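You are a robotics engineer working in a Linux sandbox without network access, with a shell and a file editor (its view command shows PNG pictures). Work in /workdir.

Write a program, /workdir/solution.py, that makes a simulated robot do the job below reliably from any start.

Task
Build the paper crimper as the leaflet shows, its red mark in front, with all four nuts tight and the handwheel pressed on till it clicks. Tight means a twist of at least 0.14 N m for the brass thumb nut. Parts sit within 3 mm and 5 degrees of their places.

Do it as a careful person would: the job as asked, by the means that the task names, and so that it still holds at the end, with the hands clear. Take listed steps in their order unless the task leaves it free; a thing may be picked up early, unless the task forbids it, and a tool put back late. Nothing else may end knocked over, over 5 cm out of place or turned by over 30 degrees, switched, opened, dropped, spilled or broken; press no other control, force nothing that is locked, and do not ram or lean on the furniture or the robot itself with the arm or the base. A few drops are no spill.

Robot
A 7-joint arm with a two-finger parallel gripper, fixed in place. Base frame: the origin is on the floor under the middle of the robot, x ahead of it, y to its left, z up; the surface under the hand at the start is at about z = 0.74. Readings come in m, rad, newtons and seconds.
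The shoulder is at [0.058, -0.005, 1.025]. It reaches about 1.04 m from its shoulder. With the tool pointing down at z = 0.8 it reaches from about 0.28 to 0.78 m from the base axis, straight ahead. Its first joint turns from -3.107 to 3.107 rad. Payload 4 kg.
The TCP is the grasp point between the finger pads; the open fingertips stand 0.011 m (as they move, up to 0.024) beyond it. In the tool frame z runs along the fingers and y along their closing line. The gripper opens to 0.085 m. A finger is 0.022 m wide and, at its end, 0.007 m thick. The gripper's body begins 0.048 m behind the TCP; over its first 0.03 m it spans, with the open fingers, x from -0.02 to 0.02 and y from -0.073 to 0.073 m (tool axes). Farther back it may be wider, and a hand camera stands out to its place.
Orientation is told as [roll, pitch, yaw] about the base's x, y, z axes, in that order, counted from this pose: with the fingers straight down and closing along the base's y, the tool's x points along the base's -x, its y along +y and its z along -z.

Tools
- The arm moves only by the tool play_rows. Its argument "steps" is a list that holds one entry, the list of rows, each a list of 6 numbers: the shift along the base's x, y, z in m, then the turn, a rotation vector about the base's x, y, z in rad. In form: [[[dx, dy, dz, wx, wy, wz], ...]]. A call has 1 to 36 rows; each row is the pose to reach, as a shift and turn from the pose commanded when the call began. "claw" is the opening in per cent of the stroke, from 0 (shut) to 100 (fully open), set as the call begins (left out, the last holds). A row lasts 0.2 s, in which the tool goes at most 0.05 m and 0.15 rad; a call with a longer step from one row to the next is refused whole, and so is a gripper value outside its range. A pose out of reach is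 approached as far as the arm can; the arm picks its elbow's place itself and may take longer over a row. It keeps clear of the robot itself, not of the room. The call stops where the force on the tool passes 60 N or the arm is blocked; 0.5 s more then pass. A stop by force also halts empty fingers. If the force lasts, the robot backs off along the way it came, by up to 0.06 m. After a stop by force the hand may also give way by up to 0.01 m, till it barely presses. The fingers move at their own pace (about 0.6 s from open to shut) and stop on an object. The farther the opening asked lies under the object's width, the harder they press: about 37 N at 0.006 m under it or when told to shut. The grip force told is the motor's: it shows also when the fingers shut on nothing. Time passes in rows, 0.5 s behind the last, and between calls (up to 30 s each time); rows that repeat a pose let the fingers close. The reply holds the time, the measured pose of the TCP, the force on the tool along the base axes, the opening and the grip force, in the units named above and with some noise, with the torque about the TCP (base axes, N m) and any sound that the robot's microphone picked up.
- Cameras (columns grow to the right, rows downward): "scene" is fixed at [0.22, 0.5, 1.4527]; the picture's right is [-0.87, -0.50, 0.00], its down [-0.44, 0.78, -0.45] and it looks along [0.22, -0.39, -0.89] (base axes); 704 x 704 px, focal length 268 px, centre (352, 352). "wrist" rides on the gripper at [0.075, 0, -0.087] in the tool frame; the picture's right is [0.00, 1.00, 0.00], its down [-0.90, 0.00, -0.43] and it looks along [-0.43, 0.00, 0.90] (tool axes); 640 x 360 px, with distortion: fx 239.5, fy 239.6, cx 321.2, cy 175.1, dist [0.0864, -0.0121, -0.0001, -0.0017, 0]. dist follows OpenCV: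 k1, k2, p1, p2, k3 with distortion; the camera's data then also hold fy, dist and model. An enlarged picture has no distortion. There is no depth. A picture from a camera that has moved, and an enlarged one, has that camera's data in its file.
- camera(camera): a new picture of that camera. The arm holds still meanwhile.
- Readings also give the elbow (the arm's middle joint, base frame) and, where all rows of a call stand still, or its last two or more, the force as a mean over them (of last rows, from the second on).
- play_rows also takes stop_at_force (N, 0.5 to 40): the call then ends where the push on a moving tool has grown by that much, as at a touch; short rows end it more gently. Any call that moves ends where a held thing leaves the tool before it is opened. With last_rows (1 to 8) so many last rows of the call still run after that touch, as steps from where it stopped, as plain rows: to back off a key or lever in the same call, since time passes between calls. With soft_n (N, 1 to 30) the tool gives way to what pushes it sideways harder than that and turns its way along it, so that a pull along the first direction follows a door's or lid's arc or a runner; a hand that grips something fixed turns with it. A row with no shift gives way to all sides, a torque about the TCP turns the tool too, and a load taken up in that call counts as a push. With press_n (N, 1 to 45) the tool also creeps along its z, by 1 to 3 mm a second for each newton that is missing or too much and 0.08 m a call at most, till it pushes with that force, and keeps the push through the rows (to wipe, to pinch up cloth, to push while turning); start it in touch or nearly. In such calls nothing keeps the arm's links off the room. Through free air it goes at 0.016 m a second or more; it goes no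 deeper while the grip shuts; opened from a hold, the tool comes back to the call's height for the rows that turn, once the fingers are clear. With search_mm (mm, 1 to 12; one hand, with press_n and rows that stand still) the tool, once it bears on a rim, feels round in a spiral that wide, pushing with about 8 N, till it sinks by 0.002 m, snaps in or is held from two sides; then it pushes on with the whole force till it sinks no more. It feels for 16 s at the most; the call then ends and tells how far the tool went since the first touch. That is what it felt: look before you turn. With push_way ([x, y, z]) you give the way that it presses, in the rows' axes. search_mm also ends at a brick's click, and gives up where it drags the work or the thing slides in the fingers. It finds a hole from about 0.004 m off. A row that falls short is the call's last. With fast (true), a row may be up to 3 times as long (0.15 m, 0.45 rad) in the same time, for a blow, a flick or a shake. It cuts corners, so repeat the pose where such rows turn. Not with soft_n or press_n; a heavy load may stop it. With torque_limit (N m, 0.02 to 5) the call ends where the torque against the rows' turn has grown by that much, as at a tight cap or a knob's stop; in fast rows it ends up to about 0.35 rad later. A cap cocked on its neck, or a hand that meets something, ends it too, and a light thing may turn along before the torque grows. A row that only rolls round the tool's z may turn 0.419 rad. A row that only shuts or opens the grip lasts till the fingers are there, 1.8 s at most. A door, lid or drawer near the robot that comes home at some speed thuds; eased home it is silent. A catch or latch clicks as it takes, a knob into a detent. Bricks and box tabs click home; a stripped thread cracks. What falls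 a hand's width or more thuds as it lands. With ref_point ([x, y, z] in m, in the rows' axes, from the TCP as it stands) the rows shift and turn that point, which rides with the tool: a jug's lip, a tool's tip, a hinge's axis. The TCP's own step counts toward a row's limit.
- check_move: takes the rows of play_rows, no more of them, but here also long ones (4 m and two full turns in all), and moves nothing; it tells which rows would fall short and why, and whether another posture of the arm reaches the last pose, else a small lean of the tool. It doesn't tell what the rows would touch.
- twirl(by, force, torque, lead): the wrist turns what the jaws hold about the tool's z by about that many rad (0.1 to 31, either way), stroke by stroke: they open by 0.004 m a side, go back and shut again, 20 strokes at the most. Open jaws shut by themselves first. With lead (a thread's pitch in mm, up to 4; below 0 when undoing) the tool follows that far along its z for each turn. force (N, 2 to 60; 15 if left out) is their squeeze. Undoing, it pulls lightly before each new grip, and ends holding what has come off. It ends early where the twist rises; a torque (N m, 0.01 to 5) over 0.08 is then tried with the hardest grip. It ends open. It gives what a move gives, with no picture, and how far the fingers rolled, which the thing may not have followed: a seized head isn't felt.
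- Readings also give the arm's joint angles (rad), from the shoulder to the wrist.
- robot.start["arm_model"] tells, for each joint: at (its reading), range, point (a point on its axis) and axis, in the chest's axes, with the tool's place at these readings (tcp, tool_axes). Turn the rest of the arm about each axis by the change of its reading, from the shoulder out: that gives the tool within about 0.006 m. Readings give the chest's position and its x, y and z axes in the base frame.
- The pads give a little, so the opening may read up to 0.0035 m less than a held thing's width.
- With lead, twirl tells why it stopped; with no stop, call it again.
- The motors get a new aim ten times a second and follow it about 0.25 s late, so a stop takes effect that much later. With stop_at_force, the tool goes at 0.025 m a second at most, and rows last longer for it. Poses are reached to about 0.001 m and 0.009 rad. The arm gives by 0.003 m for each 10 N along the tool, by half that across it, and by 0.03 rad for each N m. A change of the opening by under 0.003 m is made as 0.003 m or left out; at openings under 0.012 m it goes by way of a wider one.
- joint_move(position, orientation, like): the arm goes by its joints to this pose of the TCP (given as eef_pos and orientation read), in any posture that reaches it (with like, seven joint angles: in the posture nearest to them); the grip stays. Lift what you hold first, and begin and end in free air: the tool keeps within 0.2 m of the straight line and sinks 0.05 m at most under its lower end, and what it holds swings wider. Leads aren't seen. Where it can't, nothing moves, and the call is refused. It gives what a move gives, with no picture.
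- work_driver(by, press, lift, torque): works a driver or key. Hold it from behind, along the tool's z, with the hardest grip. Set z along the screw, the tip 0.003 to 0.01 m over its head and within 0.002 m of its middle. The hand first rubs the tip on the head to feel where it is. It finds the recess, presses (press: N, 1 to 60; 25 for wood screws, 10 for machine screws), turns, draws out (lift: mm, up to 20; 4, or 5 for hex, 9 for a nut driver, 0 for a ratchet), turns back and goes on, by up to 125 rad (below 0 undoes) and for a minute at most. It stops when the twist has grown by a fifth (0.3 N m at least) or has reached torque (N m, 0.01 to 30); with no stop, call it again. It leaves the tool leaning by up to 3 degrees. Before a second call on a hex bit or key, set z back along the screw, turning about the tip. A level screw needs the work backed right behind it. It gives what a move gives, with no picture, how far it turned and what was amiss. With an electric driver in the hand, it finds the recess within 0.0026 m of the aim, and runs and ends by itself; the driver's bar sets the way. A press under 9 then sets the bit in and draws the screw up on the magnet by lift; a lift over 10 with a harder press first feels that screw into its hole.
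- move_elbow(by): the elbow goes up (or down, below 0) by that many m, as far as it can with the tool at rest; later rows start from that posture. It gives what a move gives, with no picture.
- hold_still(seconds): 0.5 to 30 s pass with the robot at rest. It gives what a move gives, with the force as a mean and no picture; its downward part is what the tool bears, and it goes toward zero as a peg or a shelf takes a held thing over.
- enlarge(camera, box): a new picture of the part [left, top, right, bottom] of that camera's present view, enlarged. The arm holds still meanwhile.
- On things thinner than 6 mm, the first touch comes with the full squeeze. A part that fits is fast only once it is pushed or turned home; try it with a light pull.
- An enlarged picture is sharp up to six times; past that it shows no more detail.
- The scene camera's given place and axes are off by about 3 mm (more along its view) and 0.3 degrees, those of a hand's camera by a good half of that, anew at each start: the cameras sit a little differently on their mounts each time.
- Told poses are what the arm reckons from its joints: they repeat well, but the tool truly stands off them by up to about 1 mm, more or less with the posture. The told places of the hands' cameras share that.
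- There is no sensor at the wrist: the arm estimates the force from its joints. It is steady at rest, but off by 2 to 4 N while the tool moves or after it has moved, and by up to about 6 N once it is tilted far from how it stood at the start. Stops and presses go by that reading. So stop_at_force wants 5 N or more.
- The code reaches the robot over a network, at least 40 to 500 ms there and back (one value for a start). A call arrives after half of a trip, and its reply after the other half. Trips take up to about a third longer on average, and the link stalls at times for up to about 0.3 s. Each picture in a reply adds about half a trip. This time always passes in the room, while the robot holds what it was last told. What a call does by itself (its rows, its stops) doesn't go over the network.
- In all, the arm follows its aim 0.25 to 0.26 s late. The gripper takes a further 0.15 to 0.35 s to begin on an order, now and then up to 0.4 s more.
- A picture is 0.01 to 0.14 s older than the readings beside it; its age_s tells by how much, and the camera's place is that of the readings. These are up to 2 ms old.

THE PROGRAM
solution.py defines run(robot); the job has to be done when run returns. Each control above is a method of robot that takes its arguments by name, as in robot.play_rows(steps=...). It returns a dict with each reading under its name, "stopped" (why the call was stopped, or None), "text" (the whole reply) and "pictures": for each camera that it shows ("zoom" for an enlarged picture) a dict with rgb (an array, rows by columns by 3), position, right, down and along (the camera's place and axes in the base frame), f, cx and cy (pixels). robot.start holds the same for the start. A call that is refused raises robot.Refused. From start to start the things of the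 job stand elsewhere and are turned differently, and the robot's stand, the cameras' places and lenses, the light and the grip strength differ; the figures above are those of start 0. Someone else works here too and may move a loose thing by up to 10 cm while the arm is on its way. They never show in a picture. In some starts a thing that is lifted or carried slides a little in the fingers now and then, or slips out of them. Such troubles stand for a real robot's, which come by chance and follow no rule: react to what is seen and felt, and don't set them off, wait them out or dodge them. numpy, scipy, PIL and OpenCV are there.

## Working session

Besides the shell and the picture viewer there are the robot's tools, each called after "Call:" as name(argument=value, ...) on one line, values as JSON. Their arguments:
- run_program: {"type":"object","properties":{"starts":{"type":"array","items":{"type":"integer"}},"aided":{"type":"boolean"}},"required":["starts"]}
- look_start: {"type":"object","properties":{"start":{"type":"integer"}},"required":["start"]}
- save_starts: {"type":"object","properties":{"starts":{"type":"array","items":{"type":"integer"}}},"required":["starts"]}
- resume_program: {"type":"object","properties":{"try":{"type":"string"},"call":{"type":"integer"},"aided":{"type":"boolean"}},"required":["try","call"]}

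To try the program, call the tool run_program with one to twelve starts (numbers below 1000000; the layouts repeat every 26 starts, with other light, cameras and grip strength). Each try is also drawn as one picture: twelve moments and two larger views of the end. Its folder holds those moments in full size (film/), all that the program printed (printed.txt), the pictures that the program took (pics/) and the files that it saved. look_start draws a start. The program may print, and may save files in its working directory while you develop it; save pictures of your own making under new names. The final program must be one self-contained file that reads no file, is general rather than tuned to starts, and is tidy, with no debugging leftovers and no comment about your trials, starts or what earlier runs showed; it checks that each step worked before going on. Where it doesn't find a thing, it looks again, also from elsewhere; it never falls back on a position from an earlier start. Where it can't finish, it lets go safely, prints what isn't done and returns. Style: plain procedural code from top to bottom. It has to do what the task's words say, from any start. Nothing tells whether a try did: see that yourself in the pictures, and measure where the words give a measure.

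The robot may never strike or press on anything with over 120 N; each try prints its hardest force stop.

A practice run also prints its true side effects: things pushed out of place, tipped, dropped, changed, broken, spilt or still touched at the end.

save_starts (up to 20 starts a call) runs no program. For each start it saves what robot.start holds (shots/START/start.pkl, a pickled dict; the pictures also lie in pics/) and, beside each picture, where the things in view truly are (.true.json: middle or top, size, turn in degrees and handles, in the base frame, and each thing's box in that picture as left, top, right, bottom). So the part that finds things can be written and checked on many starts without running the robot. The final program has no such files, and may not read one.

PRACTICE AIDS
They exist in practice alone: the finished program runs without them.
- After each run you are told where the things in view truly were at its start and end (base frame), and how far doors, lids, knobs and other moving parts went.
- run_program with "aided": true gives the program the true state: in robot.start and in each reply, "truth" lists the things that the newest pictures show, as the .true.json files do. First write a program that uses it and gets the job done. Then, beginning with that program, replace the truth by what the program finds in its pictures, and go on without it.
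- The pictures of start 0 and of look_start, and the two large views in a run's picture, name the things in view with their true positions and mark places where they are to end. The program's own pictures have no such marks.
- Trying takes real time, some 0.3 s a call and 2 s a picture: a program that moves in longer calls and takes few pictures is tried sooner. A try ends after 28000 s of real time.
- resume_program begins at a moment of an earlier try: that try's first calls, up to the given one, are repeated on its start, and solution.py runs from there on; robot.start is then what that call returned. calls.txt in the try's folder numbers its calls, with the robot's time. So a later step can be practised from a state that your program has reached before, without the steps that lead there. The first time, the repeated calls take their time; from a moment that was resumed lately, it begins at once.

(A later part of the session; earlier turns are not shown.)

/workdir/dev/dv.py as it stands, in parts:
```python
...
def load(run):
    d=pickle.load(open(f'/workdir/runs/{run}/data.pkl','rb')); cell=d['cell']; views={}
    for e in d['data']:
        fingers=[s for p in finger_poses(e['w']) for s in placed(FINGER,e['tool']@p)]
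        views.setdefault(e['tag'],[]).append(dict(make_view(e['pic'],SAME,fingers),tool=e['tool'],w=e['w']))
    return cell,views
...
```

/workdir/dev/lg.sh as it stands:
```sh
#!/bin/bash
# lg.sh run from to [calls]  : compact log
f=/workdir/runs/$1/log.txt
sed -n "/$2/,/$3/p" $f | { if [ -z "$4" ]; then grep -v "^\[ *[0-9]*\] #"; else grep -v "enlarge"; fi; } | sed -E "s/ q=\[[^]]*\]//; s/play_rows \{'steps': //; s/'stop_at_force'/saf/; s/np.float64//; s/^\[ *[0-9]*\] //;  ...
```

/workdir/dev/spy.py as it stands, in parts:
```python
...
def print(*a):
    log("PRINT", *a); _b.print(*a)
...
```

Call:
run_program(starts=[1,2,3,4,5])

```text
start 1: the program ran to its end; ended at 1783 s after 498 calls; force stops 0; side effects: none; picture: runs/014_start1/film.png
truly, at the start (base frame, m): crimper base middle [0.426, 0.454, 0.798], turned -43.0 degrees; bearing block middle [0.334, 0.622, 0.764], turned 139.0 degrees; bearing block middle [0.274, 0.65, 0.764], turned -78.0 degrees; bearing block middle [0.153, 0.672, 0.764], turned -35.0 degrees; bearing block middle [0.227, 0.49, 0.764], turned 180.0 degrees; silver fluted roller middle [0.341, 0.362, 0.765], turned 47.0 degrees; gold fluted roller middle [0.303, 0.31, 0.765], turned 47.0 degrees; feed table middle [0.226, 0.58, 0.768], turned 137.0 degrees; paper guide peg middle [0.454, 0.291, 0.761], turned 92.0 degrees; bearing cap middle [0.441, 0.148, 0.751], turned 135.0 degrees; feed table middle [0.138, 0.509, 0.768], turned 60.0 degrees; paper guide peg middle [0.516, 0.114, 0.761], turned 50.0 degrees; bearing cap middle [0.591, 0.385, 0.752], turned 30.0 degrees; brass thumb nut middle [0.637, 0.313, 0.753], turned -43.0 degrees; brass thumb nut middle [0.673, 0.279, 0.753], turned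 -43.0 degrees; brass thumb nut middle [0.607, 0.272, 0.753], turned 61.0 degrees
truly, at the end (base frame, m): crimper base middle [0.426, 0.454, 0.798], turned -43.0 degrees; bearing block middle [0.371, 0.505, 0.81], turned 137.0 degrees; bearing block middle [0.482, 0.403, 0.778], turned -43.0 degrees; bearing block middle [0.371, 0.504, 0.778], turned -43.0 degrees; bearing block middle [0.482, 0.403, 0.81], turned 137.0 degrees; silver fluted roller middle [0.427, 0.453, 0.788], turned 47.0 degrees; gold fluted roller middle [0.434, 0.446, 0.82], turned 48.0 degrees; feed table middle [0.456, 0.486, 0.782], turned 137.0 degrees; paper guide peg middle [0.427, 0.393, 0.804], turned 77.0 degrees; bearing cap middle [0.481, 0.402, 0.83], turned 137.0 degrees; feed table middle [0.396, 0.421, 0.782], turned 137.0 degrees; paper guide peg middle [0.365, 0.45, 0.804], turned 100.0 degrees; bearing cap middle [0.371, 0.504, 0.83], turned 137.0 degrees; brass thumb nut middle [0.387, 0.522, 0.839], turned -63.0 degrees; brass thumb nut middle [0.355, 0.487, 0.839], turned -87.0 degrees; brass thumb nut middle [0.465, 0.385, 0.839], turned 4.0 degrees
TROUBLE front feed table the feed table is not where it was
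The paper crimper is built.

start 2: the program ran to its end; ended at 1620 s after 500 calls; force stops 0; side effects: none; picture: runs/014_start2/film.png
truly, at the start (base frame, m): crimper base middle [0.378, 0.505, 0.798], turned -44.0 degrees; bearing block middle [0.19, 0.499, 0.764], turned 136.0 degrees; bearing block middle [0.179, 0.607, 0.764], turned 1.0 degrees; bearing block middle [0.264, 0.752, 0.762], turned -50.0 degrees; bearing block middle [0.099, 0.708, 0.764], turned 67.0 degrees; silver fluted roller middle [0.292, 0.414, 0.765], turned 46.0 degrees; gold fluted roller middle [0.253, 0.363, 0.765], turned 46.0 degrees; feed table middle [0.178, 0.792, 0.768], turned -17.0 degrees; paper guide peg middle [0.388, 0.294, 0.761], turned -27.0 degrees; bearing cap middle [0.691, 0.329, 0.752], turned -73.0 degrees; feed table middle [0.119, 0.551, 0.768], turned -44.0 degrees; paper guide peg middle [0.392, 0.205, 0.761], turned -116.0 degrees; bearing cap middle [0.433, 0.355, 0.752], turned -175.0 degrees; brass thumb nut middle [0.587, 0.362, 0.753], turned -44.0 degrees; brass thumb nut middle [0.623, 0.327, 0.753], turned -44.0 degrees; brass thumb nut middle [0.546, 0.318, 0.753], turned -44.0 degrees
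truly, at the end (base frame, m): crimper base middle [0.378, 0.505, 0.798], turned -44.0 degrees; bearing block middle [0.431, 0.453, 0.81], turned 136.0 degrees; bearing block middle [0.323, 0.557, 0.778], turned -44.0 degrees; bearing block middle [0.323, 0.557, 0.81], turned -44.0 degrees; bearing block middle [0.431, 0.453, 0.778], turned -44.0 degrees; silver fluted roller middle [0.377, 0.506, 0.788], turned 46.0 degrees; gold fluted roller middle [0.385, 0.498, 0.82], turned 46.0 degrees; feed table middle [0.408, 0.537, 0.782], turned 136.0 degrees; paper guide peg middle [0.377, 0.445, 0.804], turned -62.0 degrees; bearing cap middle [0.323, 0.557, 0.83], turned -44.0 degrees; feed table middle [0.347, 0.473, 0.782], turned -44.0 degrees; paper guide peg middle [0.316, 0.503, 0.804], turned -62.0 degrees; bearing cap middle [0.432, 0.454, 0.83], turned 136.0 degrees; brass thumb nut middle [0.449, 0.471, 0.839], turned -2.0 degrees; brass thumb nut middle [0.416, 0.436, 0.839], turned -86.0 degrees; brass thumb nut middle [0.307, 0.539, 0.839], turned 38.0 degrees
TROUBLE lower left block the hand did not get there (stopped in row 6: the arm was blocked (arm near the robot's body); the commanded pose is now the measured one)
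The paper crimper is built.

start 3: the program ran to its end; ended at 1804 s after 542 calls; force stops 0; side effects: none; picture: runs/014_start3/film.png
truly, at the start (base frame, m): crimper base middle [0.346, 0.466, 0.798], turned -45.0 degrees; bearing block middle [0.239, 0.595, 0.764], turned -160.0 degrees; bearing block middle [0.098, 0.643, 0.764], turned 50.0 degrees; bearing block middle [0.197, 0.671, 0.764], turned -45.0 degrees; bearing block middle [0.15, 0.578, 0.764], turned -69.0 degrees; silver fluted roller middle [0.257, 0.377, 0.765], turned 45.0 degrees; gold fluted roller middle [0.217, 0.327, 0.765], turned 45.0 degrees; feed table middle [0.183, 0.511, 0.768], turned 45.0 degrees; paper guide peg middle [0.385, 0.197, 0.761], turned 48.0 degrees; bearing cap middle [0.55, 0.4, 0.749], turned -145.0 degrees; feed table middle [0.009, 0.542, 0.768], turned 53.0 degrees; paper guide peg middle [0.383, 0.33, 0.761], turned -149.0 degrees; bearing cap middle [0.346, 0.162, 0.751], turned 76.0 degrees; brass thumb nut middle [0.551, 0.317, 0.753], turned -45.0 degrees; brass thumb nut middle [0.586, 0.282, 0.753], turned -45.0 degrees; brass thumb nut middle [0.508, 0.275, 0.753], turned -45.0 degrees
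truly, at the end (base frame, m): crimper base middle [0.346, 0.466, 0.798], turned -45.0 degrees; bearing block middle [0.399, 0.413, 0.81], turned 135.0 degrees; bearing block middle [0.293, 0.519, 0.778], turned -45.0 degrees; bearing block middle [0.399, 0.413, 0.778], turned -45.0 degrees; bearing block middle [0.293, 0.519, 0.81], turned -45.0 degrees; silver fluted roller middle [0.346, 0.467, 0.788], turned -135.0 degrees; gold fluted roller middle [0.354, 0.458, 0.82], turned 45.0 degrees; feed table middle [0.377, 0.497, 0.782], turned 135.0 degrees; paper guide peg middle [0.344, 0.404, 0.804], turned 59.0 degrees; bearing cap middle [0.293, 0.519, 0.83], turned -45.0 degrees; feed table middle [0.314, 0.435, 0.782], turned 135.0 degrees; paper guide peg middle [0.285, 0.464, 0.804], turned -174.0 degrees; bearing cap middle [0.399, 0.413, 0.83], turned 135.0 degrees; brass thumb nut middle [0.31, 0.536, 0.839], turned -81.0 degrees; brass thumb nut middle [0.276, 0.502, 0.839], turned 29.0 degrees; brass thumb nut middle [0.382, 0.396, 0.839], turned 3.0 degrees
TROUBLE right cap the hand did not get there (out of reach)
TROUBLE front left nut the front left nut is not tight
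TROUBLE rear right nut the rear right nut is not tight
The paper crimper is built.

start 4: the program ran to its end; ended at 3322 s after 1054 calls; force stops 0; side effects: none; picture: runs/014_start4/film.png
truly, at the start (base frame, m): crimper base middle [0.452, 0.431, 0.798], turned -45.0 degrees; bearing block middle [0.261, 0.59, 0.764], turned -77.0 degrees; bearing block middle [0.194, 0.4, 0.764], turned 94.0 degrees; bearing block middle [0.206, 0.71, 0.748], turned 12.0 degrees; bearing block middle [0.165, 0.545, 0.764], turned 62.0 degrees; silver fluted roller middle [0.363, 0.342, 0.765], turned 45.0 degrees; gold fluted roller middle [0.323, 0.292, 0.765], turned 45.0 degrees; feed table middle [0.329, 0.661, 0.768], turned 112.0 degrees; paper guide peg middle [0.733, 0.369, 0.747], turned -41.0 degrees; bearing cap middle [0.526, 0.307, 0.752], turned 100.0 degrees; feed table middle [0.129, 0.497, 0.768], turned 136.0 degrees; paper guide peg middle [0.725, 0.262, 0.761], turned -137.0 degrees; bearing cap middle [0.479, 0.123, 0.752], turned -171.0 degrees; brass thumb nut middle [0.657, 0.282, 0.753], turned -45.0 degrees; brass thumb nut middle [0.692, 0.247, 0.753], turned -45.0 degrees; brass thumb nut middle [0.614, 0.24, 0.753], turned -45.0 degrees
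truly, at the end (base frame, m): crimper base middle [0.453, 0.432, 0.798], turned -45.0 degrees; bearing block middle [0.4, 0.486, 0.778], turned -45.0 degrees; bearing block middle [0.506, 0.379, 0.778], turned 135.0 degrees; bearing block middle [0.506, 0.379, 0.81], turned 135.0 degrees; bearing block middle [0.4, 0.486, 0.81], turned -45.0 degrees; silver fluted roller middle [0.454, 0.433, 0.788], turned 45.0 degrees; gold fluted roller middle [0.461, 0.425, 0.82], turned 45.0 degrees; feed table middle [0.485, 0.463, 0.782], turned 135.0 degrees; paper guide peg middle [0.24, 0.509, 0.755], turned -58.0 degrees; bearing cap middle [0.4, 0.486, 0.83], turned -45.0 degrees; feed table middle [0.422, 0.402, 0.782], turned 135.0 degrees; paper guide peg middle [0.393, 0.432, 0.804], turned -133.0 degrees; bearing cap middle [0.506, 0.379, 0.83], turned 134.0 degrees; brass thumb nut middle [0.489, 0.362, 0.839], turned 9.0 degrees; brass thumb nut middle [0.523, 0.396, 0.839], turned -77.0 degrees; brass thumb nut middle [0.417, 0.502, 0.839], turned 30.0 degrees
TROUBLE front feed table the feed table slipped out of the fingers
TROUBLE right peg the guide peg is not where it was
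TROUBLE right peg no guide peg was found that the hand can take
TROUBLE right peg no guide peg was found that the hand can take
TROUBLE right peg no guide peg was found that the hand can take
TROUBLE right peg the hand did not get there (something is in the way)
TROUBLE right peg the guide peg is not where it was
Stopped because the guide peg is not where it was. Not done: right peg

start 5: the program ran to its end; ended at 831 s after 368 calls; force stops 0; side effects: none; picture: runs/014_start5/film.png
truly, at the start (base frame, m): crimper base middle [0.559, 0.429, 0.798], turned 141.0 degrees; bearing block middle [0.428, 0.669, 0.761], turned -112.0 degrees; bearing block middle [0.25, 0.432, 0.764], turned -128.0 degrees; bearing block middle [0.206, 0.585, 0.764], turned -43.0 degrees; bearing block middle [0.347, 0.622, 0.764], turned 23.0 degrees; silver fluted roller middle [0.434, 0.342, 0.765], turned 45.0 degrees; gold fluted roller middle [0.394, 0.292, 0.765], turned 45.0 degrees; feed table middle [0.278, 0.699, 0.767], turned 78.0 degrees; paper guide peg middle [0.423, 0.506, 0.761], turned -52.0 degrees; bearing cap middle [0.536, 0.257, 0.752], turned -28.0 degrees; feed table middle [0.264, 0.484, 0.768], turned -45.0 degrees; paper guide peg middle [0.542, 0.148, 0.761], turned 163.0 degrees; bearing cap middle [0.792, 0.281, 0.752], turned -141.0 degrees; brass thumb nut middle [0.728, 0.282, 0.753], turned -45.0 degrees; brass thumb nut middle [0.763, 0.247, 0.753], turned -45.0 degrees; brass thumb nut middle [0.685, 0.24, 0.753], turned -45.0 degrees
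truly, at the end (base frame, m): crimper base middle [0.559, 0.428, 0.798], turned 141.0 degrees; bearing block middle [0.5, 0.475, 0.81], turned 141.0 degrees; bearing block middle [0.617, 0.381, 0.81], turned 141.0 degrees; bearing block middle [0.617, 0.381, 0.778], turned -39.0 degrees; bearing block middle [0.5, 0.475, 0.778], turned -39.0 degrees; silver fluted roller middle [0.558, 0.429, 0.788], turned -129.0 degrees; gold fluted roller middle [0.549, 0.435, 0.82], turned -129.0 degrees; feed table middle [0.586, 0.462, 0.782], turned -39.0 degrees; paper guide peg middle [0.423, 0.506, 0.761], turned -52.0 degrees; bearing cap middle [0.617, 0.381, 0.83], turned -39.0 degrees; feed table middle [0.531, 0.393, 0.782], turned 141.0 degrees; paper guide peg middle [0.542, 0.148, 0.761], turned 163.0 degrees; bearing cap middle [0.792, 0.281, 0.752], turned -141.0 degrees; brass thumb nut middle [0.728, 0.282, 0.753], turned -45.0 degrees; brass thumb nut middle [0.763, 0.247, 0.753], turned -45.0 degrees; brass thumb nut middle [0.685, 0.24, 0.753], turned -45.0 degrees
TROUBLE right cap no bearing cap was found that the hand can take
TROUBLE right cap no bearing cap was found that the hand can take
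TROUBLE right cap no bearing cap was found that the hand can take
TROUBLE right cap no bearing cap was found that the hand can take
TROUBLE right cap no bearing cap was found that the hand can take
TROUBLE right cap no bearing cap was found that the hand can take
Stopped because no bearing cap was found that the hand can take. Not done: right cap, front left nut, rear left nut, front right nut, rear right nut, handwheel, left peg, right peg
```

```bash
cd /workdir; for s in 1 2 3 4 5; do tail -1 runs/014_start$s/log.txt | cut -c1-9; done; echo; for s in 1 2 3; do echo "#### $s"; grep -B7 -A1 "PRINT TROUBLE" runs/014_start$s/log.txt | sed -E "s/play_rows \{'steps': //; s/'stop_at_force'/saf/; s/^\[ *[0-9]*\] //; s/  +/ /g; s/\[ /[/g; s/([0-9]\.[0-9][0-9])[0-9]+/\1/g; s/\['mean force.*//; s/M=[^]]*\]//" | cut -c1-290; done
```

```text
[  3059] 
[  2944] 
[  3150] 
[  5553] 
[  1224] 

#### 1
#96 enlarge {'camera': 'wrist', 'box': [163, 42, 484, 222]} [('zoom', (358, 640, 3), 486.1)]
v017 look [('feed table', '[137.94 508.55 767.81] rpy [-0.5 0. 59.5]')] 0.93 moved [-0.38 0.28 -0.26]
plan {'width': 40, 'cost': np.float64(7.24), 'gap': 14, 'release': 4, 'direct': True}
#97 '6 rows to [7.8 33.9 -1.6 -9.3 3.4 -15.3]', 'claw': 63.52} -> t=238.1 p=[136.9 509. 886.1] o=[0.5 0.2 -120.5] F=[1.2, -2.5, 0.3]  w=54.0 g=0.0 q=[1.50, 0.63, 0.13, 1.50, -0.08, 1.00, -0.31] 
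#98 '12 rows to [0.6 -0.2 -55.3 -0.2 0.1 -0. ]', saf: 15} -> t=241.4 p=[138.4 508.5 831.1] o=[0.4 0.2 -120.5] F=[-0.2, -1.0, 1.0]  w=54.0 g=0.1 q=[1.49, 0.71, 0.12, 1.56, -0.09, 0.86, -0.30] 
#99 enlarge {'camera': 'wrist', 'box': [139, 75, 499, 277]} [('zoom', (358, 640, 3), 431.4)]
v018 look [('feed table', '[135.55 516.71 767.44] rpy [-0. 0. 51.8]')] 0.00 moved [-2.39 8.16 -0.38]
PRINT TROUBLE front feed table the feed table is not where it was
CHECKPOINT 3t0 call 99
#### 2
#12 '10 rows to [189.2 -179.5 0.1 -0.1 0.4 0.1]', 'claw': 100.0} -> t=27.2 p=[574.8 332.4 998.3] o=[0.3 9.8 -133.5] F=[-0.2, 1.0, -0.6]  w=85.1 g=0.1 q=[0.86, 0.68, 0.65, 1.13, -0.48, 1.28, 0.54] 
#13 enlarge {'camera': 'wrist', 'box': [138, 0, 502, 205]} [('zoom', (358, 640, 3), 433.2)]
#14 '8 rows to [-134.7 -141.6 -0.9 0.2 -0. -0. ]', 'claw': 100.0} -> t=30.4 p=[440.7 189.8 996.1] o=[0.3 10. -133.5] F=[0.0, 1.7, 0.6]  w=85.1 g=0.1 q=[1.00, 0.25, 0.73, 1.81, -0.29, 1.00, 0.66] 
#15 enlarge {'camera': 'wrist', 'box': [138, 0, 502, 205]} [('zoom', (358, 640, 3), 433.2)]
#16 '10 rows to [-188.7 180.1 0.7 0.1 0. -0.1]', 'claw': 100.0} -> t=33.2 p=[251.6 371. 997.4] o=[0.2 10. -133.6] F=[1.0, -0.5, -0.4]  w=85.1 g=0.2 q=[1.60, 0.20, 0.57, 1.83, -0.08, 0.96, -0.20] 
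#17 enlarge {'camera': 'wrist', 'box': [138, 0, 502, 205]} [('zoom', (358, 640, 3), 433.2)]
#18 '10 rows to [-188. 178.5 -0.1 0. -0. 0. ]', 'claw': 100.0} -> t=35.2 p=[182.2 436.1 996.7] o=[0. 10. -133.6] F=[1.1, 0.4, -0.5]  w=85.1 g=0.0 q=[1.70, 0.29, 0.45, 1.71, -0.05, 1.00, -0.44] stopped in row 6: the arm was blocked (arm near the robot's body); the commanded pose is now the 
PRINT TROUBLE lower left block the hand did not get there (stopped in row 6: the arm was blocked (arm near the robot's body); the commanded pose is now the measured one)
CHECKPOINT 0t0 call 18
#### 3
#252 '6 rows to [7.1 -7.1 26.1 0. -0. -0. ]', saf: 15} -> t=528.0 p=[303.9 508. 865.4] o=[0. 21. -45.] F=[-0.9, -0.7, -0.2]  w=78.5 g=0.1 q=[0.55, 0.84, -0.68, 1.44, 0.17, 0.89, 1.22] 
#253 '2 rows to [0. 0. 23.3 0. -0. 0. ]'} -> t=529.2 p=[304.3 508. 889.9] o=[0.1 21. -45. ] F=[-0.3, 0.9, -0.5]  w=78.5 g=0.0 q=[0.55, 0.81, -0.69, 1.41, 0.16, 0.94, 1.22] 
#254 enlarge {'camera': 'wrist', 'box': [256, 154, 385, 227]} [('zoom', (358, 640, 3), 1180.0)]
v054 check [('bearing cap', '[293.74 518.97 829.53] rpy [-0.1 0.1 45.2]')] 0.44 left -0.6 off [0.22 0.35 -0.61 -0.1 0.02 0.07] [0.44 0.2 0.06 0.1 -0.03 0.04 0.04 0.02]
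CHECKPOINT 9 call 254
===== right cap
#255 '18 rows to [-31.8 -382.2 -1.8 22. -3.8 -108.8]', 'claw': 100.0} -> t=533.5 p=[284.9 274.7 888.5] o=[-0.1 32.5 -112.2] F=[-2.2, 1.4, -1.1]  w=85.1 g=0.1 q=[-0.18, 0.35, -1.01, 2.52, -0.46, -0.11, 0.94] ['out of reach, approached as far as the arm can: row 12 (row 12: joint 4 at its en
PRINT TROUBLE right cap the hand did not get there (out of reach)
CHECKPOINT 9t0 call 255
--
twirl None ['fingers rolled: 15.70', 'strokes: 6'] left 5.09
#333 twirl {'by': 31, 'lead': 1, 'force': 15, 'torque': 0.2} -> t=880.6 p=[276.6 501.9 871.9] o=[-1. 0.6 -145.1] F=[-0.8, -0.4, -1.2]  w=0.0 g=28.5 q=[1.08, 0.71, -0.12, 1.40, 0.08, 1.00, -0.61] the grip shut on nothing 
twirl the grip shut on nothing ['fingers rolled: 6.49', 'strokes: 4'] left 9.89
#334 '6 rows to [0. -0.6 28. -0. 0. -0. ]', saf: 15} -> t=882.6 p=[276.3 501.6 899.2] o=[-1. 0.6 -145.1] F=[-1.1, -0.4, -1.2]  w=0.0 g=27.9 q=[1.08, 0.67, -0.13, 1.37, 0.08, 1.07, -0.61] 
#335 '1 rows to [0. 0. 15. -0. 0. -0.]'} -> t=883.6 p=[276.4 501.6 914.3] o=[-1. 0.6 -145.1] F=[-0.8, -0.9, -1.9]  w=0.0 g=27.7 q=[1.07, 0.66, -0.13, 1.35, 0.08, 1.11, -0.61] 
#336 enlarge {'camera': 'wrist', 'box': [267, 144, 378, 207]} [('zoom', (358, 640, 3), 1366.2)]
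v073 check [('thumb nut', '[276.88 501.7 840.07] rpy [-0. -0. -44.8]')] 0.77 left 0.4 off [0.55 0.11 0.39 -0.03 -0.01 0.04] [0.77 0.5 0.29 0.21 0.03]
PRINT TROUBLE front left nut the front left nut is not tight
CHECKPOINT 10t0 call 336
--
twirl None ['fingers rolled: 15.88', 'strokes: 6'] left 7.52
#442 twirl {'by': 31, 'lead': 1, 'force': 15, 'torque': 0.2} -> t=1528.7 p=[416.5 431.2 871.7] o=[-0.7 0.3 -145.4] F=[-0.8, -0.9, -0.1]  w=0.0 g=28.6 q=[0.79, 0.74, -0.14, 1.34, 0.10, 1.05, -0.34] the grip shut on nothing 
twirl the grip shut on nothing ['fingers rolled: 6.28', 'strokes: 3'] left 9.92
#443 '6 rows to [0.1 -0.4 28. -0. 0. 0. ]', saf: 15} -> t=1530.7 p=[417.1 430.6 900.2] o=[-0.7 0.4 -145.4] F=[-1.3, -2.1, -1.7]  w=0.0 g=28.2 q=[0.79, 0.71, -0.14, 1.30, 0.09, 1.11, -0.33] 
#444 '1 rows to [0. 0. 15. -0. 0. 0.]'} -> t=1531.7 p=[417.1 431. 914.1] o=[-0.7 0.4 -145.4] F=[-1.6, -0.6, -0.3]  w=0.0 g=28.3 q=[0.79, 0.7, -0.14, 1.28, 0.09, 1.15, -0.33] 
#445 enlarge {'camera': 'wrist', 'box': [268, 145, 379, 208]} [('zoom', (358, 640, 3), 1364.5)]
v097 check [('thumb nut', '[417.09 429.57 842.98] rpy [0. 0. -44.9]')] 0.74 left 3.3 off [0.44 -0.07 3.27 0.04 0.03 0.01] [0.6 0.74 0.41 0.04 0.18]
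PRINT TROUBLE rear right nut the rear right nut is not tight
CHECKPOINT 13t0 call 445
```

```bash
cd /workdir && for s in 1 2 3 4; do echo "#### $s"; grep -E -B1 "#[0-9]+ twirl" runs/014_start$s/log.txt | grep "#" | sed -E "s/play_rows \{'steps': [^}]*\}/go/; s/\{'by[^}]*\}//; s/^\[ *[0-9]*\] //; s/  +/ /g; s/\[ /[/g; s/'mean force[^']*', //; s/M=[^]]*\]//; s/F=[^]]*\]//; s/the twist at the wrist rose to the torque asked for/TQ/g; s/ g=[0-9.]*//; s/fingers rolled: //; s/strokes: //; s/, 'stopped.*//" | cut -c1-170; done | head -90
```

```text
#### 1
#319 go -> t=736.6 p=[354.5 486.7 867.8] o=[0. -0.2 -117.8]   w=30.4 q=[0.948, 0.778, -0.147, 1.292, 0.117, 1.082, -0.023] 
#320 twirl -> t=798.6 p=[355. 487.1 865.5] o=[0.1 0.4 51.9]   w=31.9 q=[1.33, 0.827, 0.597, 1.306, -0.471, 1.155, -2.929] ['15.882', '6']
#321 twirl -> t=870.5 p=[354.5 487.4 863.5] o=[0.2 0.3 51.6]   w=31.9 q=[1.321, 0.824, 0.574, 1.311, -0.457, 1.141, -2.943] ['15.708', '6']
#322 twirl -> t=909.4 p=[354.9 487.2 862.9] o=[0.6 -0.3 116.8]   w=31.5 q=[1.171, 0.787, 0.29, 1.302, -0.241, 1.093, -1.953] TQ ['5.62', '4'
#350 go -> t=964.2 p=[387.5 521.8 868.8] o=[-0.3 0. -117.7]   w=33.3 q=[0.909, 0.892, -0.22, 1.063, 0.178, 1.204, -0.024] 
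#351 twirl -> t=1026.3 p=[387.1 522.6 867.8] o=[-0.4 0. 62.2]   w=31.9 q=[1.236, 0.908, 0.504, 1.084, -0.407, 1.239, -2.826] ['15.708', '6']
#352 twirl -> t=1097.6 p=[386.8 522.4 866.1] o=[0. 0.5 62.2]   w=31.9 q=[1.225, 0.916, 0.494, 1.07, -0.405, 1.253, -2.827] ['15.708', '6']
#353 twirl -> t=1146.1 p=[386.7 522.3 865.5] o=[0. -0.9 -136.1]   w=31.9 q=[0.942, 0.902, -0.15, 1.044, 0.12, 1.22, -0.314] TQ ['6.51', '5'
#381 go -> t=1203.0 p=[465.1 385.2 868. ] o=[0.1 -0.3 -132.9]   w=30.4 q=[0.663, 0.761, -0.176, 1.332, 0.141, 1.065, -0.038] 
#382 twirl -> t=1265.0 p=[464.5 384.9 866.8] o=[0.1 -0.2 37.4]   w=31.9 q=[1.098, 0.805, 0.637, 1.368, -0.497, 1.126, -2.885] ['15.882', '6']
#383 twirl -> t=1336.0 p=[464.5 385.3 864.9] o=[-0.2 0.1 26.9]   w=31.9 q=[1.119, 0.822, 0.679, 1.363, -0.527, 1.141, -3.049] ['15.882', '6']
#384 twirl -> t=1374.7 p=[464.9 385.3 864.5] o=[0.4 0.5 97.9]   w=31.5 q=[0.96, 0.773, 0.372, 1.342, -0.286, 1.089, -1.983] TQ ['5.445', '4'
#412 go -> t=1431.0 p=[497.5 420.5 868.8] o=[0.4 0.1 -132.9]   w=30.8 q=[0.686, 0.864, -0.175, 1.117, 0.15, 1.171, -0.037] 
#413 twirl -> t=1492.8 p=[497.3 421. 867.3] o=[-0.7 0. 46.9]   w=33.3 q=[1.026, 0.897, 0.564, 1.134, -0.449, 1.225, -2.813] ['15.708', '6']
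#414 twirl -> t=1563.7 p=[497. 420.7 865. ] o=[-0.6 0.7 46.7]   w=31.9 q=[1.023, 0.908, 0.564, 1.122, -0.449, 1.241, -2.819] ['15.708', '6']
#415 twirl -> t=1611.8 p=[497.2 421.1 864.5] o=[1. 0.1 -158.3]   w=31.9 q=[0.742, 0.866, -0.066, 1.112, 0.073, 1.171, -0.435] TQ ['6.51', '5'
#### 2
#319 go -> t=608.0 p=[305.7 540.1 867.3] o=[-0.4 0. -118.9]   w=30.7 q=[1.08, 0.831, -0.119, 1.182, 0.089, 1.134, -0.131] ['stops so far: 1']
#320 twirl -> t=669.7 p=[306.4 540. 863.5] o=[0.5 -0.5 61.2]   w=33.3 q=[1.401, 0.862, 0.546, 1.218, -0.452, 1.171, -2.915] ['stops so far: 1', '15.708', '6']
#321 twirl -> t=741.2 p=[306. 540.3 859.7] o=[0.3 -0.5 60.8]   w=31.8 q=[1.398, 0.864, 0.532, 1.222, -0.442, 1.159, -2.93] ['stops so far: 1', '15.708', '6']
#322 twirl -> t=789.0 p=[306.4 540.2 857.8] o=[-0.7 -0.6 -141.5]   w=31.8 q=[1.063, 0.846, -0.143, 1.187, 0.101, 1.121, -0.531] TQ ['stops so far: 1', '6.51', '5'
#350 go -> t=834.2 p=[338.3 575.1 868. ] o=[0. 0.3 -118.3]   w=30.3 q=[1.031, 0.949, -0.222, 0.944, 0.188, 1.258, -0.143] ['stops so far: 1']
#351 twirl -> t=895.6 p=[339.9 575.5 864.5] o=[0.7 0.1 71.4]   w=31.8 q=[1.276, 0.963, 0.421, 0.946, -0.368, 1.297, -2.815] ['stops so far: 1', '15.533', '6']
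#352 twirl -> t=965.8 p=[339.1 574.9 861.3] o=[-0.1 -0.2 70.9]   w=31.8 q=[1.295, 0.963, 0.447, 0.969, -0.377, 1.278, -2.82] ['stops so far: 1', '15.708', '6']
#353 twirl -> t=1013.3 p=[339.3 575.1 860.4] o=[0.2 0.1 -133.1]   w=31.8 q=[1.063, 0.955, -0.141, 0.946, 0.124, 1.248, -0.365] TQ ['stops so far: 1', '6.51', '5'
#381 go -> t=1057.9 p=[414.3 437.4 867.4] o=[0.4 0.3 -133.3]   w=30.3 q=[0.808, 0.763, -0.155, 1.33, 0.131, 1.054, -0.169] ['stops so far: 1']
#382 twirl -> t=1119.5 p=[415. 437. 863.9] o=[-0.3 0. 36.7]   w=31.8 q=[1.229, 0.824, 0.649, 1.346, -0.504, 1.14, -3.028] ['stops so far: 1', '15.882', '6']
#383 twirl -> t=1189.9 p=[414.7 436.7 861. ] o=[0.2 0.3 36.7]   w=31.8 q=[1.215, 0.827, 0.634, 1.346, -0.506, 1.136, -3.023] ['stops so far: 1', '15.708', '6']
#384 twirl -> t=1237.5 p=[414.5 436.8 859.5] o=[-0.1 0. -156.8]   w=31.8 q=[0.834, 0.77, -0.094, 1.335, 0.075, 1.04, -0.536] TQ ['stops so far: 1', '6.51', '5'
#412 go -> t=1280.6 p=[447.9 472.2 867.4] o=[0. 0.2 -133.2]   w=30.3 q=[0.801, 0.874, -0.175, 1.1, 0.145, 1.176, -0.152] ['stops so far: 1']
#413 twirl -> t=1342.2 p=[448.5 471.9 864.1] o=[-0.2 -0.6 56.6]   w=31.8 q=[1.119, 0.895, 0.518, 1.133, -0.428, 1.204, -2.772] ['stops so far: 1', '15.533', '6']
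#414 twirl -> t=1413.1 p=[447.7 471.6 859.6] o=[-1. 0. 56.5]   w=31.8 q=[1.131, 0.908, 0.534, 1.126, -0.424, 1.21, -2.782] ['stops so far: 1', '15.708', '6']
#415 twirl -> t=1461.4 p=[448.3 472.1 857.9] o=[0.4 0.5 -146.3]   w=31.8 q=[0.833, 0.878, -0.113, 1.115, 0.105, 1.147, -0.36] TQ ['stops so far: 1', '6.51', '5'
#### 3
#330 go -> t=695.8 p=[276.5 501.6 868.1] o=[0.4 0.1 -120.1]   w=32.9 q=[0.819, 0.822, -0.654, 1.379, 0.529, 1.115, -0.504] 
#331 twirl -> t=757.9 p=[276.5 501.8 867.3] o=[0.4 0. 49.7]   w=33.6 q=[1.508, 0.782, 0.639, 1.415, -0.497, 1.107, -3.058] ['15.882', '6']
#332 twirl -> t=829.4 p=[276.4 502. 867.1] o=[0.1 -0.7 49.8]   w=33.3 q=[1.517, 0.777, 0.639, 1.428, -0.492, 1.087, -3.063] ['15.708', '6']
#333 twirl -> t=880.6 p=[276.6 501.9 871.9] o=[-1. 0.6 -145.1]   w=0.0 q=[1.082, 0.712, -0.129, 1.408, 0.089, 1.007, -0.616] the grip shut on nothing ['6.493', '4'
#349 go -> t=912.2 p=[276.4 501.6 863.7] o=[-0.1 0. -76.5]   w=31.9 q=[0.983, 0.756, -0.319, 1.391, 0.251, 1.035, 0.457] 
#350 twirl -> t=923.6 p=[276.4 501.4 863.4] o=[0.1 0.4 -78.7]   w=31.9 q=[0.984, 0.75, -0.312, 1.401, 0.246, 1.021, 0.422] TQ ['0.035', '2'
#378 go -> t=971.2 p=[310.2 535.2 867.4] o=[0.2 0. -119.4]   w=32.9 q=[1.072, 0.826, -0.124, 1.192, 0.103, 1.131, -0.141] 
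#379 twirl -> t=1032.8 p=[310. 535.7 867.2] o=[-0.5 -0.4 60.6]   w=33.6 q=[1.41, 0.857, 0.56, 1.222, -0.44, 1.175, -2.929] ['15.708', '6']
#380 twirl -> t=1104.1 p=[310.1 536.7 865.6] o=[-0.8 -0.8 60.1]   w=32.9 q=[1.407, 0.853, 0.545, 1.229, -0.426, 1.157, -2.946] ['15.708', '6']
#381 twirl -> t=1152.9 p=[310.4 535.8 865.1] o=[0. 1. -152.8]   w=33.3 q=[1.094, 0.815, -0.086, 1.216, 0.082, 1.098, -0.716] TQ ['6.51', '5'
#409 go -> t=1203.4 p=[382.3 395.8 867.3] o=[0.2 -0.1 -135.1]   w=30.4 q=[0.782, 0.661, -0.173, 1.534, 0.134, 0.958, -0.213] 
#410 twirl -> t=1265.6 p=[382.3 395.6 867.4] o=[0.5 0.1 24.8]   w=33.3 q=[1.382, 0.777, 0.874, 1.569, -0.656, 1.108, -3.056] ['16.057', '6']
#411 twirl -> t=1336.6 p=[382.3 395.6 865.9] o=[0.6 -0.4 24.2]   w=31.9 q=[1.389, 0.778, 0.88, 1.578, -0.663, 1.094, -3.06] ['15.708', '6']
#412 twirl -> t=1375.0 p=[382.2 395.3 866.3] o=[-0.4 -1.2 99. ]   w=31.5 q=[1.168, 0.668, 0.471, 1.581, -0.367, 0.962, -1.99] TQ ['5.62', '4'
#440 go -> t=1423.6 p=[416.5 429.3 869.1] o=[0. -0.3 -135.1]   w=33.3 q=[0.826, 0.752, -0.091, 1.333, 0.07, 1.065, -0.143] 
#441 twirl -> t=1485.4 p=[416.9 429.8 869.3] o=[0.6 -0.2 34.5]   w=31.9 q=[1.222, 0.806, 0.661, 1.368, -0.522, 1.136, -3.032] ['15.882', '6']
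#442 twirl -> t=1528.7 p=[416.5 431.2 871.7] o=[-0.7 0.3 -145.4]   w=0.0 q=[0.794, 0.747, -0.143, 1.342, 0.101, 1.051, -0.344] the grip shut on nothing ['6.283', '3'
#458 go -> t=1560.5 p=[416.3 430.2 866.6] o=[0.3 0.1 -76.5]   w=31.9 q=[0.693, 0.778, -0.344, 1.342, 0.276, 1.063, 0.728] 
#459 twirl -> t=1629.8 p=[415.7 429.5 865.8] o=[-1. 0.4 160.6]   w=31.5 q=[0.948, 0.735, 0.126, 1.379, -0.098, 1.014, -1.143] TQ ['15.638', '7'
#### 4
#412 go -> t=820.6 p=[382.9 468.6 866. ] o=[-0.2 0.4 -120.2]   w=33.3 q=[0.84, 0.784, -0.234, 1.302, 0.183, 1.068, -0.049] 
#413 twirl -> t=882.7 p=[382.6 468.8 864.2] o=[-0.7 -0.3 50.1]   w=32.0 q=[1.283, 0.82, 0.595, 1.326, -0.459, 1.126, -2.909] ['15.882', '6']
#414 twirl -> t=953.9 p=[382.4 468.6 861.2] o=[-0.9 0.7 50.3]   w=32.0 q=[1.278, 0.836, 0.592, 1.304, -0.454, 1.15, -2.916] ['15.708', '6']
#415 twirl -> t=992.7 p=[382.7 469.1 860.8] o=[-0.1 1. 85.4]   w=32.0 q=[1.199, 0.812, 0.438, 1.297, -0.337, 1.121, -2.384] TQ ['5.603', '4'
#443 go -> t=1036.6 p=[416.9 503. 866.3] o=[-0.2 -0.2 -120.3]   w=32.7 q=[0.855, 0.899, -0.218, 1.058, 0.178, 1.206, -0.014] 
#444 twirl -> t=1098.5 p=[416.5 502.6 866. ] o=[-0.4 -0.5 58.9]   w=33.7 q=[1.183, 0.904, 0.511, 1.101, -0.417, 1.222, -2.815] ['15.708', '6']
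#445 twirl -> t=1169.5 p=[416.7 503.3 864.3] o=[-0.7 -0.3 58.9]   w=33.3 q=[1.185, 0.911, 0.513, 1.096, -0.414, 1.225, -2.82] ['15.708', '6']
#446 twirl -> t=1217.5 p=[416.2 502.3 863.5] o=[0. 0.7 -149.6]   w=32.0 q=[0.909, 0.878, -0.099, 1.093, 0.091, 1.162, -0.476] TQ ['6.51', '5'
#474 go -> t=1259.4 p=[488.9 362.1 867.3] o=[-0.3 -0.1 -135.7]   w=32.7 q=[0.6, 0.766, -0.176, 1.325, 0.134, 1.066, -0.023] 
#475 twirl -> t=1322.0 p=[489. 362.5 866.2] o=[0.5 -0.7 34.2]   w=33.7 q=[1.037, 0.806, 0.641, 1.368, -0.51, 1.119, -2.871] ['15.882', '6']
#476 twirl -> t=1393.2 p=[488.3 362.2 865.2] o=[0.1 -0.7 24.2]   w=32.7 q=[1.065, 0.819, 0.686, 1.372, -0.538, 1.127, -3.03] ['15.882', '6']
#477 twirl -> t=1432.1 p=[488.2 362. 865.3] o=[-0.8 -0.3 106.9]   w=31.7 q=[0.88, 0.756, 0.328, 1.367, -0.26, 1.045, -1.784] TQ ['5.62', '4'
#505 go -> t=1476.4 p=[522.8 395.4 866.2] o=[0.2 0.1 -135.5]   w=33.3 q=[0.641, 0.867, -0.143, 1.11, 0.12, 1.169, -0.003] 
#506 twirl -> t=1538.2 p=[522.5 396.5 864.1] o=[-0.4 0.3 44.3]   w=32.0 q=[0.967, 0.911, 0.572, 1.119, -0.463, 1.237, -2.796] ['15.708', '6']
#507 twirl -> t=1608.9 p=[522.8 396. 861.6] o=[0.2 -0.1 44. ]   w=32.0 q=[0.958, 0.906, 0.557, 1.134, -0.463, 1.218, -2.794] ['15.708', '6']
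#508 twirl -> t=1656.8 p=[522.6 396.3 860.6] o=[-0.2 -0.1 -148.8]   w=32.0 q=[0.649, 0.876, -0.12, 1.11, 0.096, 1.162, -0.218] TQ ['6.301', '5'
```

```bash
cd /workdir && grep -l "blocked" runs/*/log.txt; grep -h "blocked\|out of reach" runs/*/log.txt | cut -c1-60,200-520 | head; python3 - <<'EOF'
import pickle,glob
for s in range(13):
    try: d=pickle.load(open(f'/workdir/shots/{s}/start.pkl','rb'))
    except Exception as e: continue
    print(s,d['pictures']['scene']['position'],d['chest position'],d['arm_model']['point'][1], d['eef_pos'])
EOF
W=230 dev/lg.sh 014_start5 "===== right cap" "CHECKPOINT 9t1" | head -50
```

```text
runs/014_start2/log.txt
     ['out of reach, approached as far as the arm can: row 16.283]"]
     ['out of reach, approached as far as the arm can: row 1109]"]
     ['out of reach, approached as far as the arm can: row 1-6.109]"]
     ['out of reach, approached as far as the arm can: row 1-6.109]"]
     ['out of reach, approached as far as the arm can: row 1-6.109]"]
     ['out of reach, approached as far as the arm can: row 1-6.109]"]
[    24] #7 play_rows {'steps': '7 rows to [ 72.   78.7 -24., -0.14] w=40.8 g=0.0 q=[0.909, 1.316, 0.663, 0.037, -0.658, 1.794, -0.052]  ['out of reach, approached as far as the arm can: row 7 (row 7: joint 4 at its end (1 is at the shoulder); short by 0.013 m and 0.0 rad)']
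[    40] #18 play_rows {'steps': '10 rows to [-188.   178.5 8] w=85.1 g=0.0 q=[1.702, 0.297, 0.454, 1.712, -0.058, 1.007, -0.44] stopped in row 6: the arm was blocked (arm near the robot's body); the commanded pose is now the measured one ['stops so far: 1', "stopped in row 6: the arm was blocked (arm near the robot's body); the commanded pose is now the measured one"]
[    40] PRINT TROUBLE lower left block the hand did not get
[   754] #255 play_rows {'steps': '18 rows to [ -31.8 -382.2, -0.1] w=85.1 g=0.1 q=[-0.188, 0.353, -1.011, 2.527, -0.461, -0.11, 0.942]  ['out of reach, approached as far as the arm can: row 12 (row 12: joint 4 at its end (1 is at the shoulder); short by 0.022 m and 0.105 rad)']
0 [0.22   0.5    1.4527] [-0.0001, 0.0001, 1.0248] [0.0578, -0.0049, 0.0] [0.4728, 0.0959, 1.0956]
1 [0.4    0.65   1.4527] [-0.0001, 0.0, 1.0249] [0.0653, -0.0006, 0.0] [0.1041, 0.4476, 1.0347]
2 [0.05   0.5    1.4527] [0.0001, 0.0002, 1.025] [0.0654, 0.0004, 0.0] [-0.0135, 0.3763, 1.0837]
3 [0.05   0.5    1.2927] [-0.0001, -0.0002, 1.0249] [0.0639, -0.0036, 0.0] [0.3549, 0.3605, 1.0356]
4 [0.22   0.65   1.4527] [-0.0001, -0.0001, 1.0247] [0.0629, -0.0045, 0.0] [0.4034, 0.2655, 1.098]
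5 [0.22   0.65   1.2926] [-0.0001, -0.0, 1.0246] [0.0581, -0.005, 0.0] [0.4193, 0.1428, 1.0854]
6 [0.4    0.5    1.4526] [-0.0, 0.0, 1.0249] [0.0568, -0.0043, 0.0] [0.413, 0.1084, 1.0982]
7 [0.4    0.65   1.2927] [-0.0, -0.0001, 1.0247] [0.0645, -0.0029, 0.0] [0.2786, 0.3479, 0.9959]
8 [0.4    0.65   1.2927] [0.0, 0.0001, 1.0248] [0.0582, -0.0051, 0.0] [0.4336, 0.1537, 1.0774]
9 [0.05   0.5    1.2927] [-0.0, 0.0, 1.0247] [0.0606, -0.0053, 0.0] [0.4911, -0.1044, 1.0568]
10 [0.4    0.5    1.4527] [0.0, -0.0001, 1.0248] [0.0642, -0.0033, 0.0] [0.3157, 0.3658, 1.0548]
11 [0.4    0.5    1.4527] [0.0001, -0.0001, 1.0249] [0.0595, -0.0054, 0.0] [0.521, 0.1544, 1.0873]
12 [0.05   0.65   1.4527] [-0.0002, 0.0001, 1.025] [0.0574, -0.0047, 0.0] [0.4488, 0.099, 1.0333]
===== right cap
v051 look [792.03 280.75 752.28] rpy [-0. -0. 129.2] 0.76 moved [0.06 0.37 0. ]
plan None
PRINT TROUBLE right cap no bearing cap was found that the hand can take
CHECKPOINT 9t0 call 252
v052 refind [558.62 427.55 762.94] rpy [0. 0. 141.2] 0.55 [0.55] change [-0.1 -0.03 -0.08 0. -0. -0. ]
v053 refind [558.62 427.55 762.94] rpy [0. 0. 141.2] 0.55 [0.55] change [-0.1 -0.03 -0.08 0. -0. -0. ]
v054 check [500.43 474.8 830.7 ] rpy [0.1 0. -128.6] 0.00 left -0.2 off [0.29 0.29 -0.24 -0.04 -0.05 0.12] [0. -0.1 -0.1 -0.1 -0.1 -0.1 -0.1 -0.1]
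v055 check [500.37 474.45 830.63] rpy [-0.1 -0. -128.8] 0.00 left -0.3 off [0.23 -0.06 -0.31 0. 0.06 -0.02] [0. -0.1 -0.1 -0.1 -0.1 -0.09 -0.1 -0.1 ]
v056 check [500.31 474.52 830.57] rpy [-0. -0. -128.8] 0.00 left -0.4 off [0.17 0. -0.37 0.01 0.01 -0.08] [0. -0.1 -0.1 -0.1 -0.1 -0.09 -0.09 -0.09]
 handwheel [596.5 225.81 773.28] rpy [-180. 90. 134.9] 0.6
 bearing cap [791.97 280.34 752.28] rpy [0. 0. 129.3] 0.75
 thumb nut [763.4 245.56 754.47] rpy [-2.8 -4.1 -56.9] 0.65
 thumb nut [721.02 203.31 753.58] rpy [-0. -0. -41.4] 0.47
 thumb nut [685.68 238.53 753.58] rpy [0. -0. -45.] 0.47
 thumb nut [728.04 281.22 753.58] rpy [-0. 0. -45.] 0.44
 guide peg [542.51 146.5 767.28] rpy [-0. 0. -53.8] 0.57
 guide peg [423.47 505.7 767.28] rpy [-0. -0. -41.3] 0.5
 peg stand [504.32 206.59 759.67] rpy [-6.7 15. -42.4] 0.6
 peg stand [539.49 171.5 759.1 ] rpy [-6.1 11.4 -39.9] 0.58
v057 look [791.84 280.47 752.28] rpy [-0. -0. 129.2] 0.76 moved [-0.13 0.13 0. ]
plan None
PRINT TROUBLE right cap no bearing cap was found that the hand can take
CHECKPOINT 9t1 call 275
```

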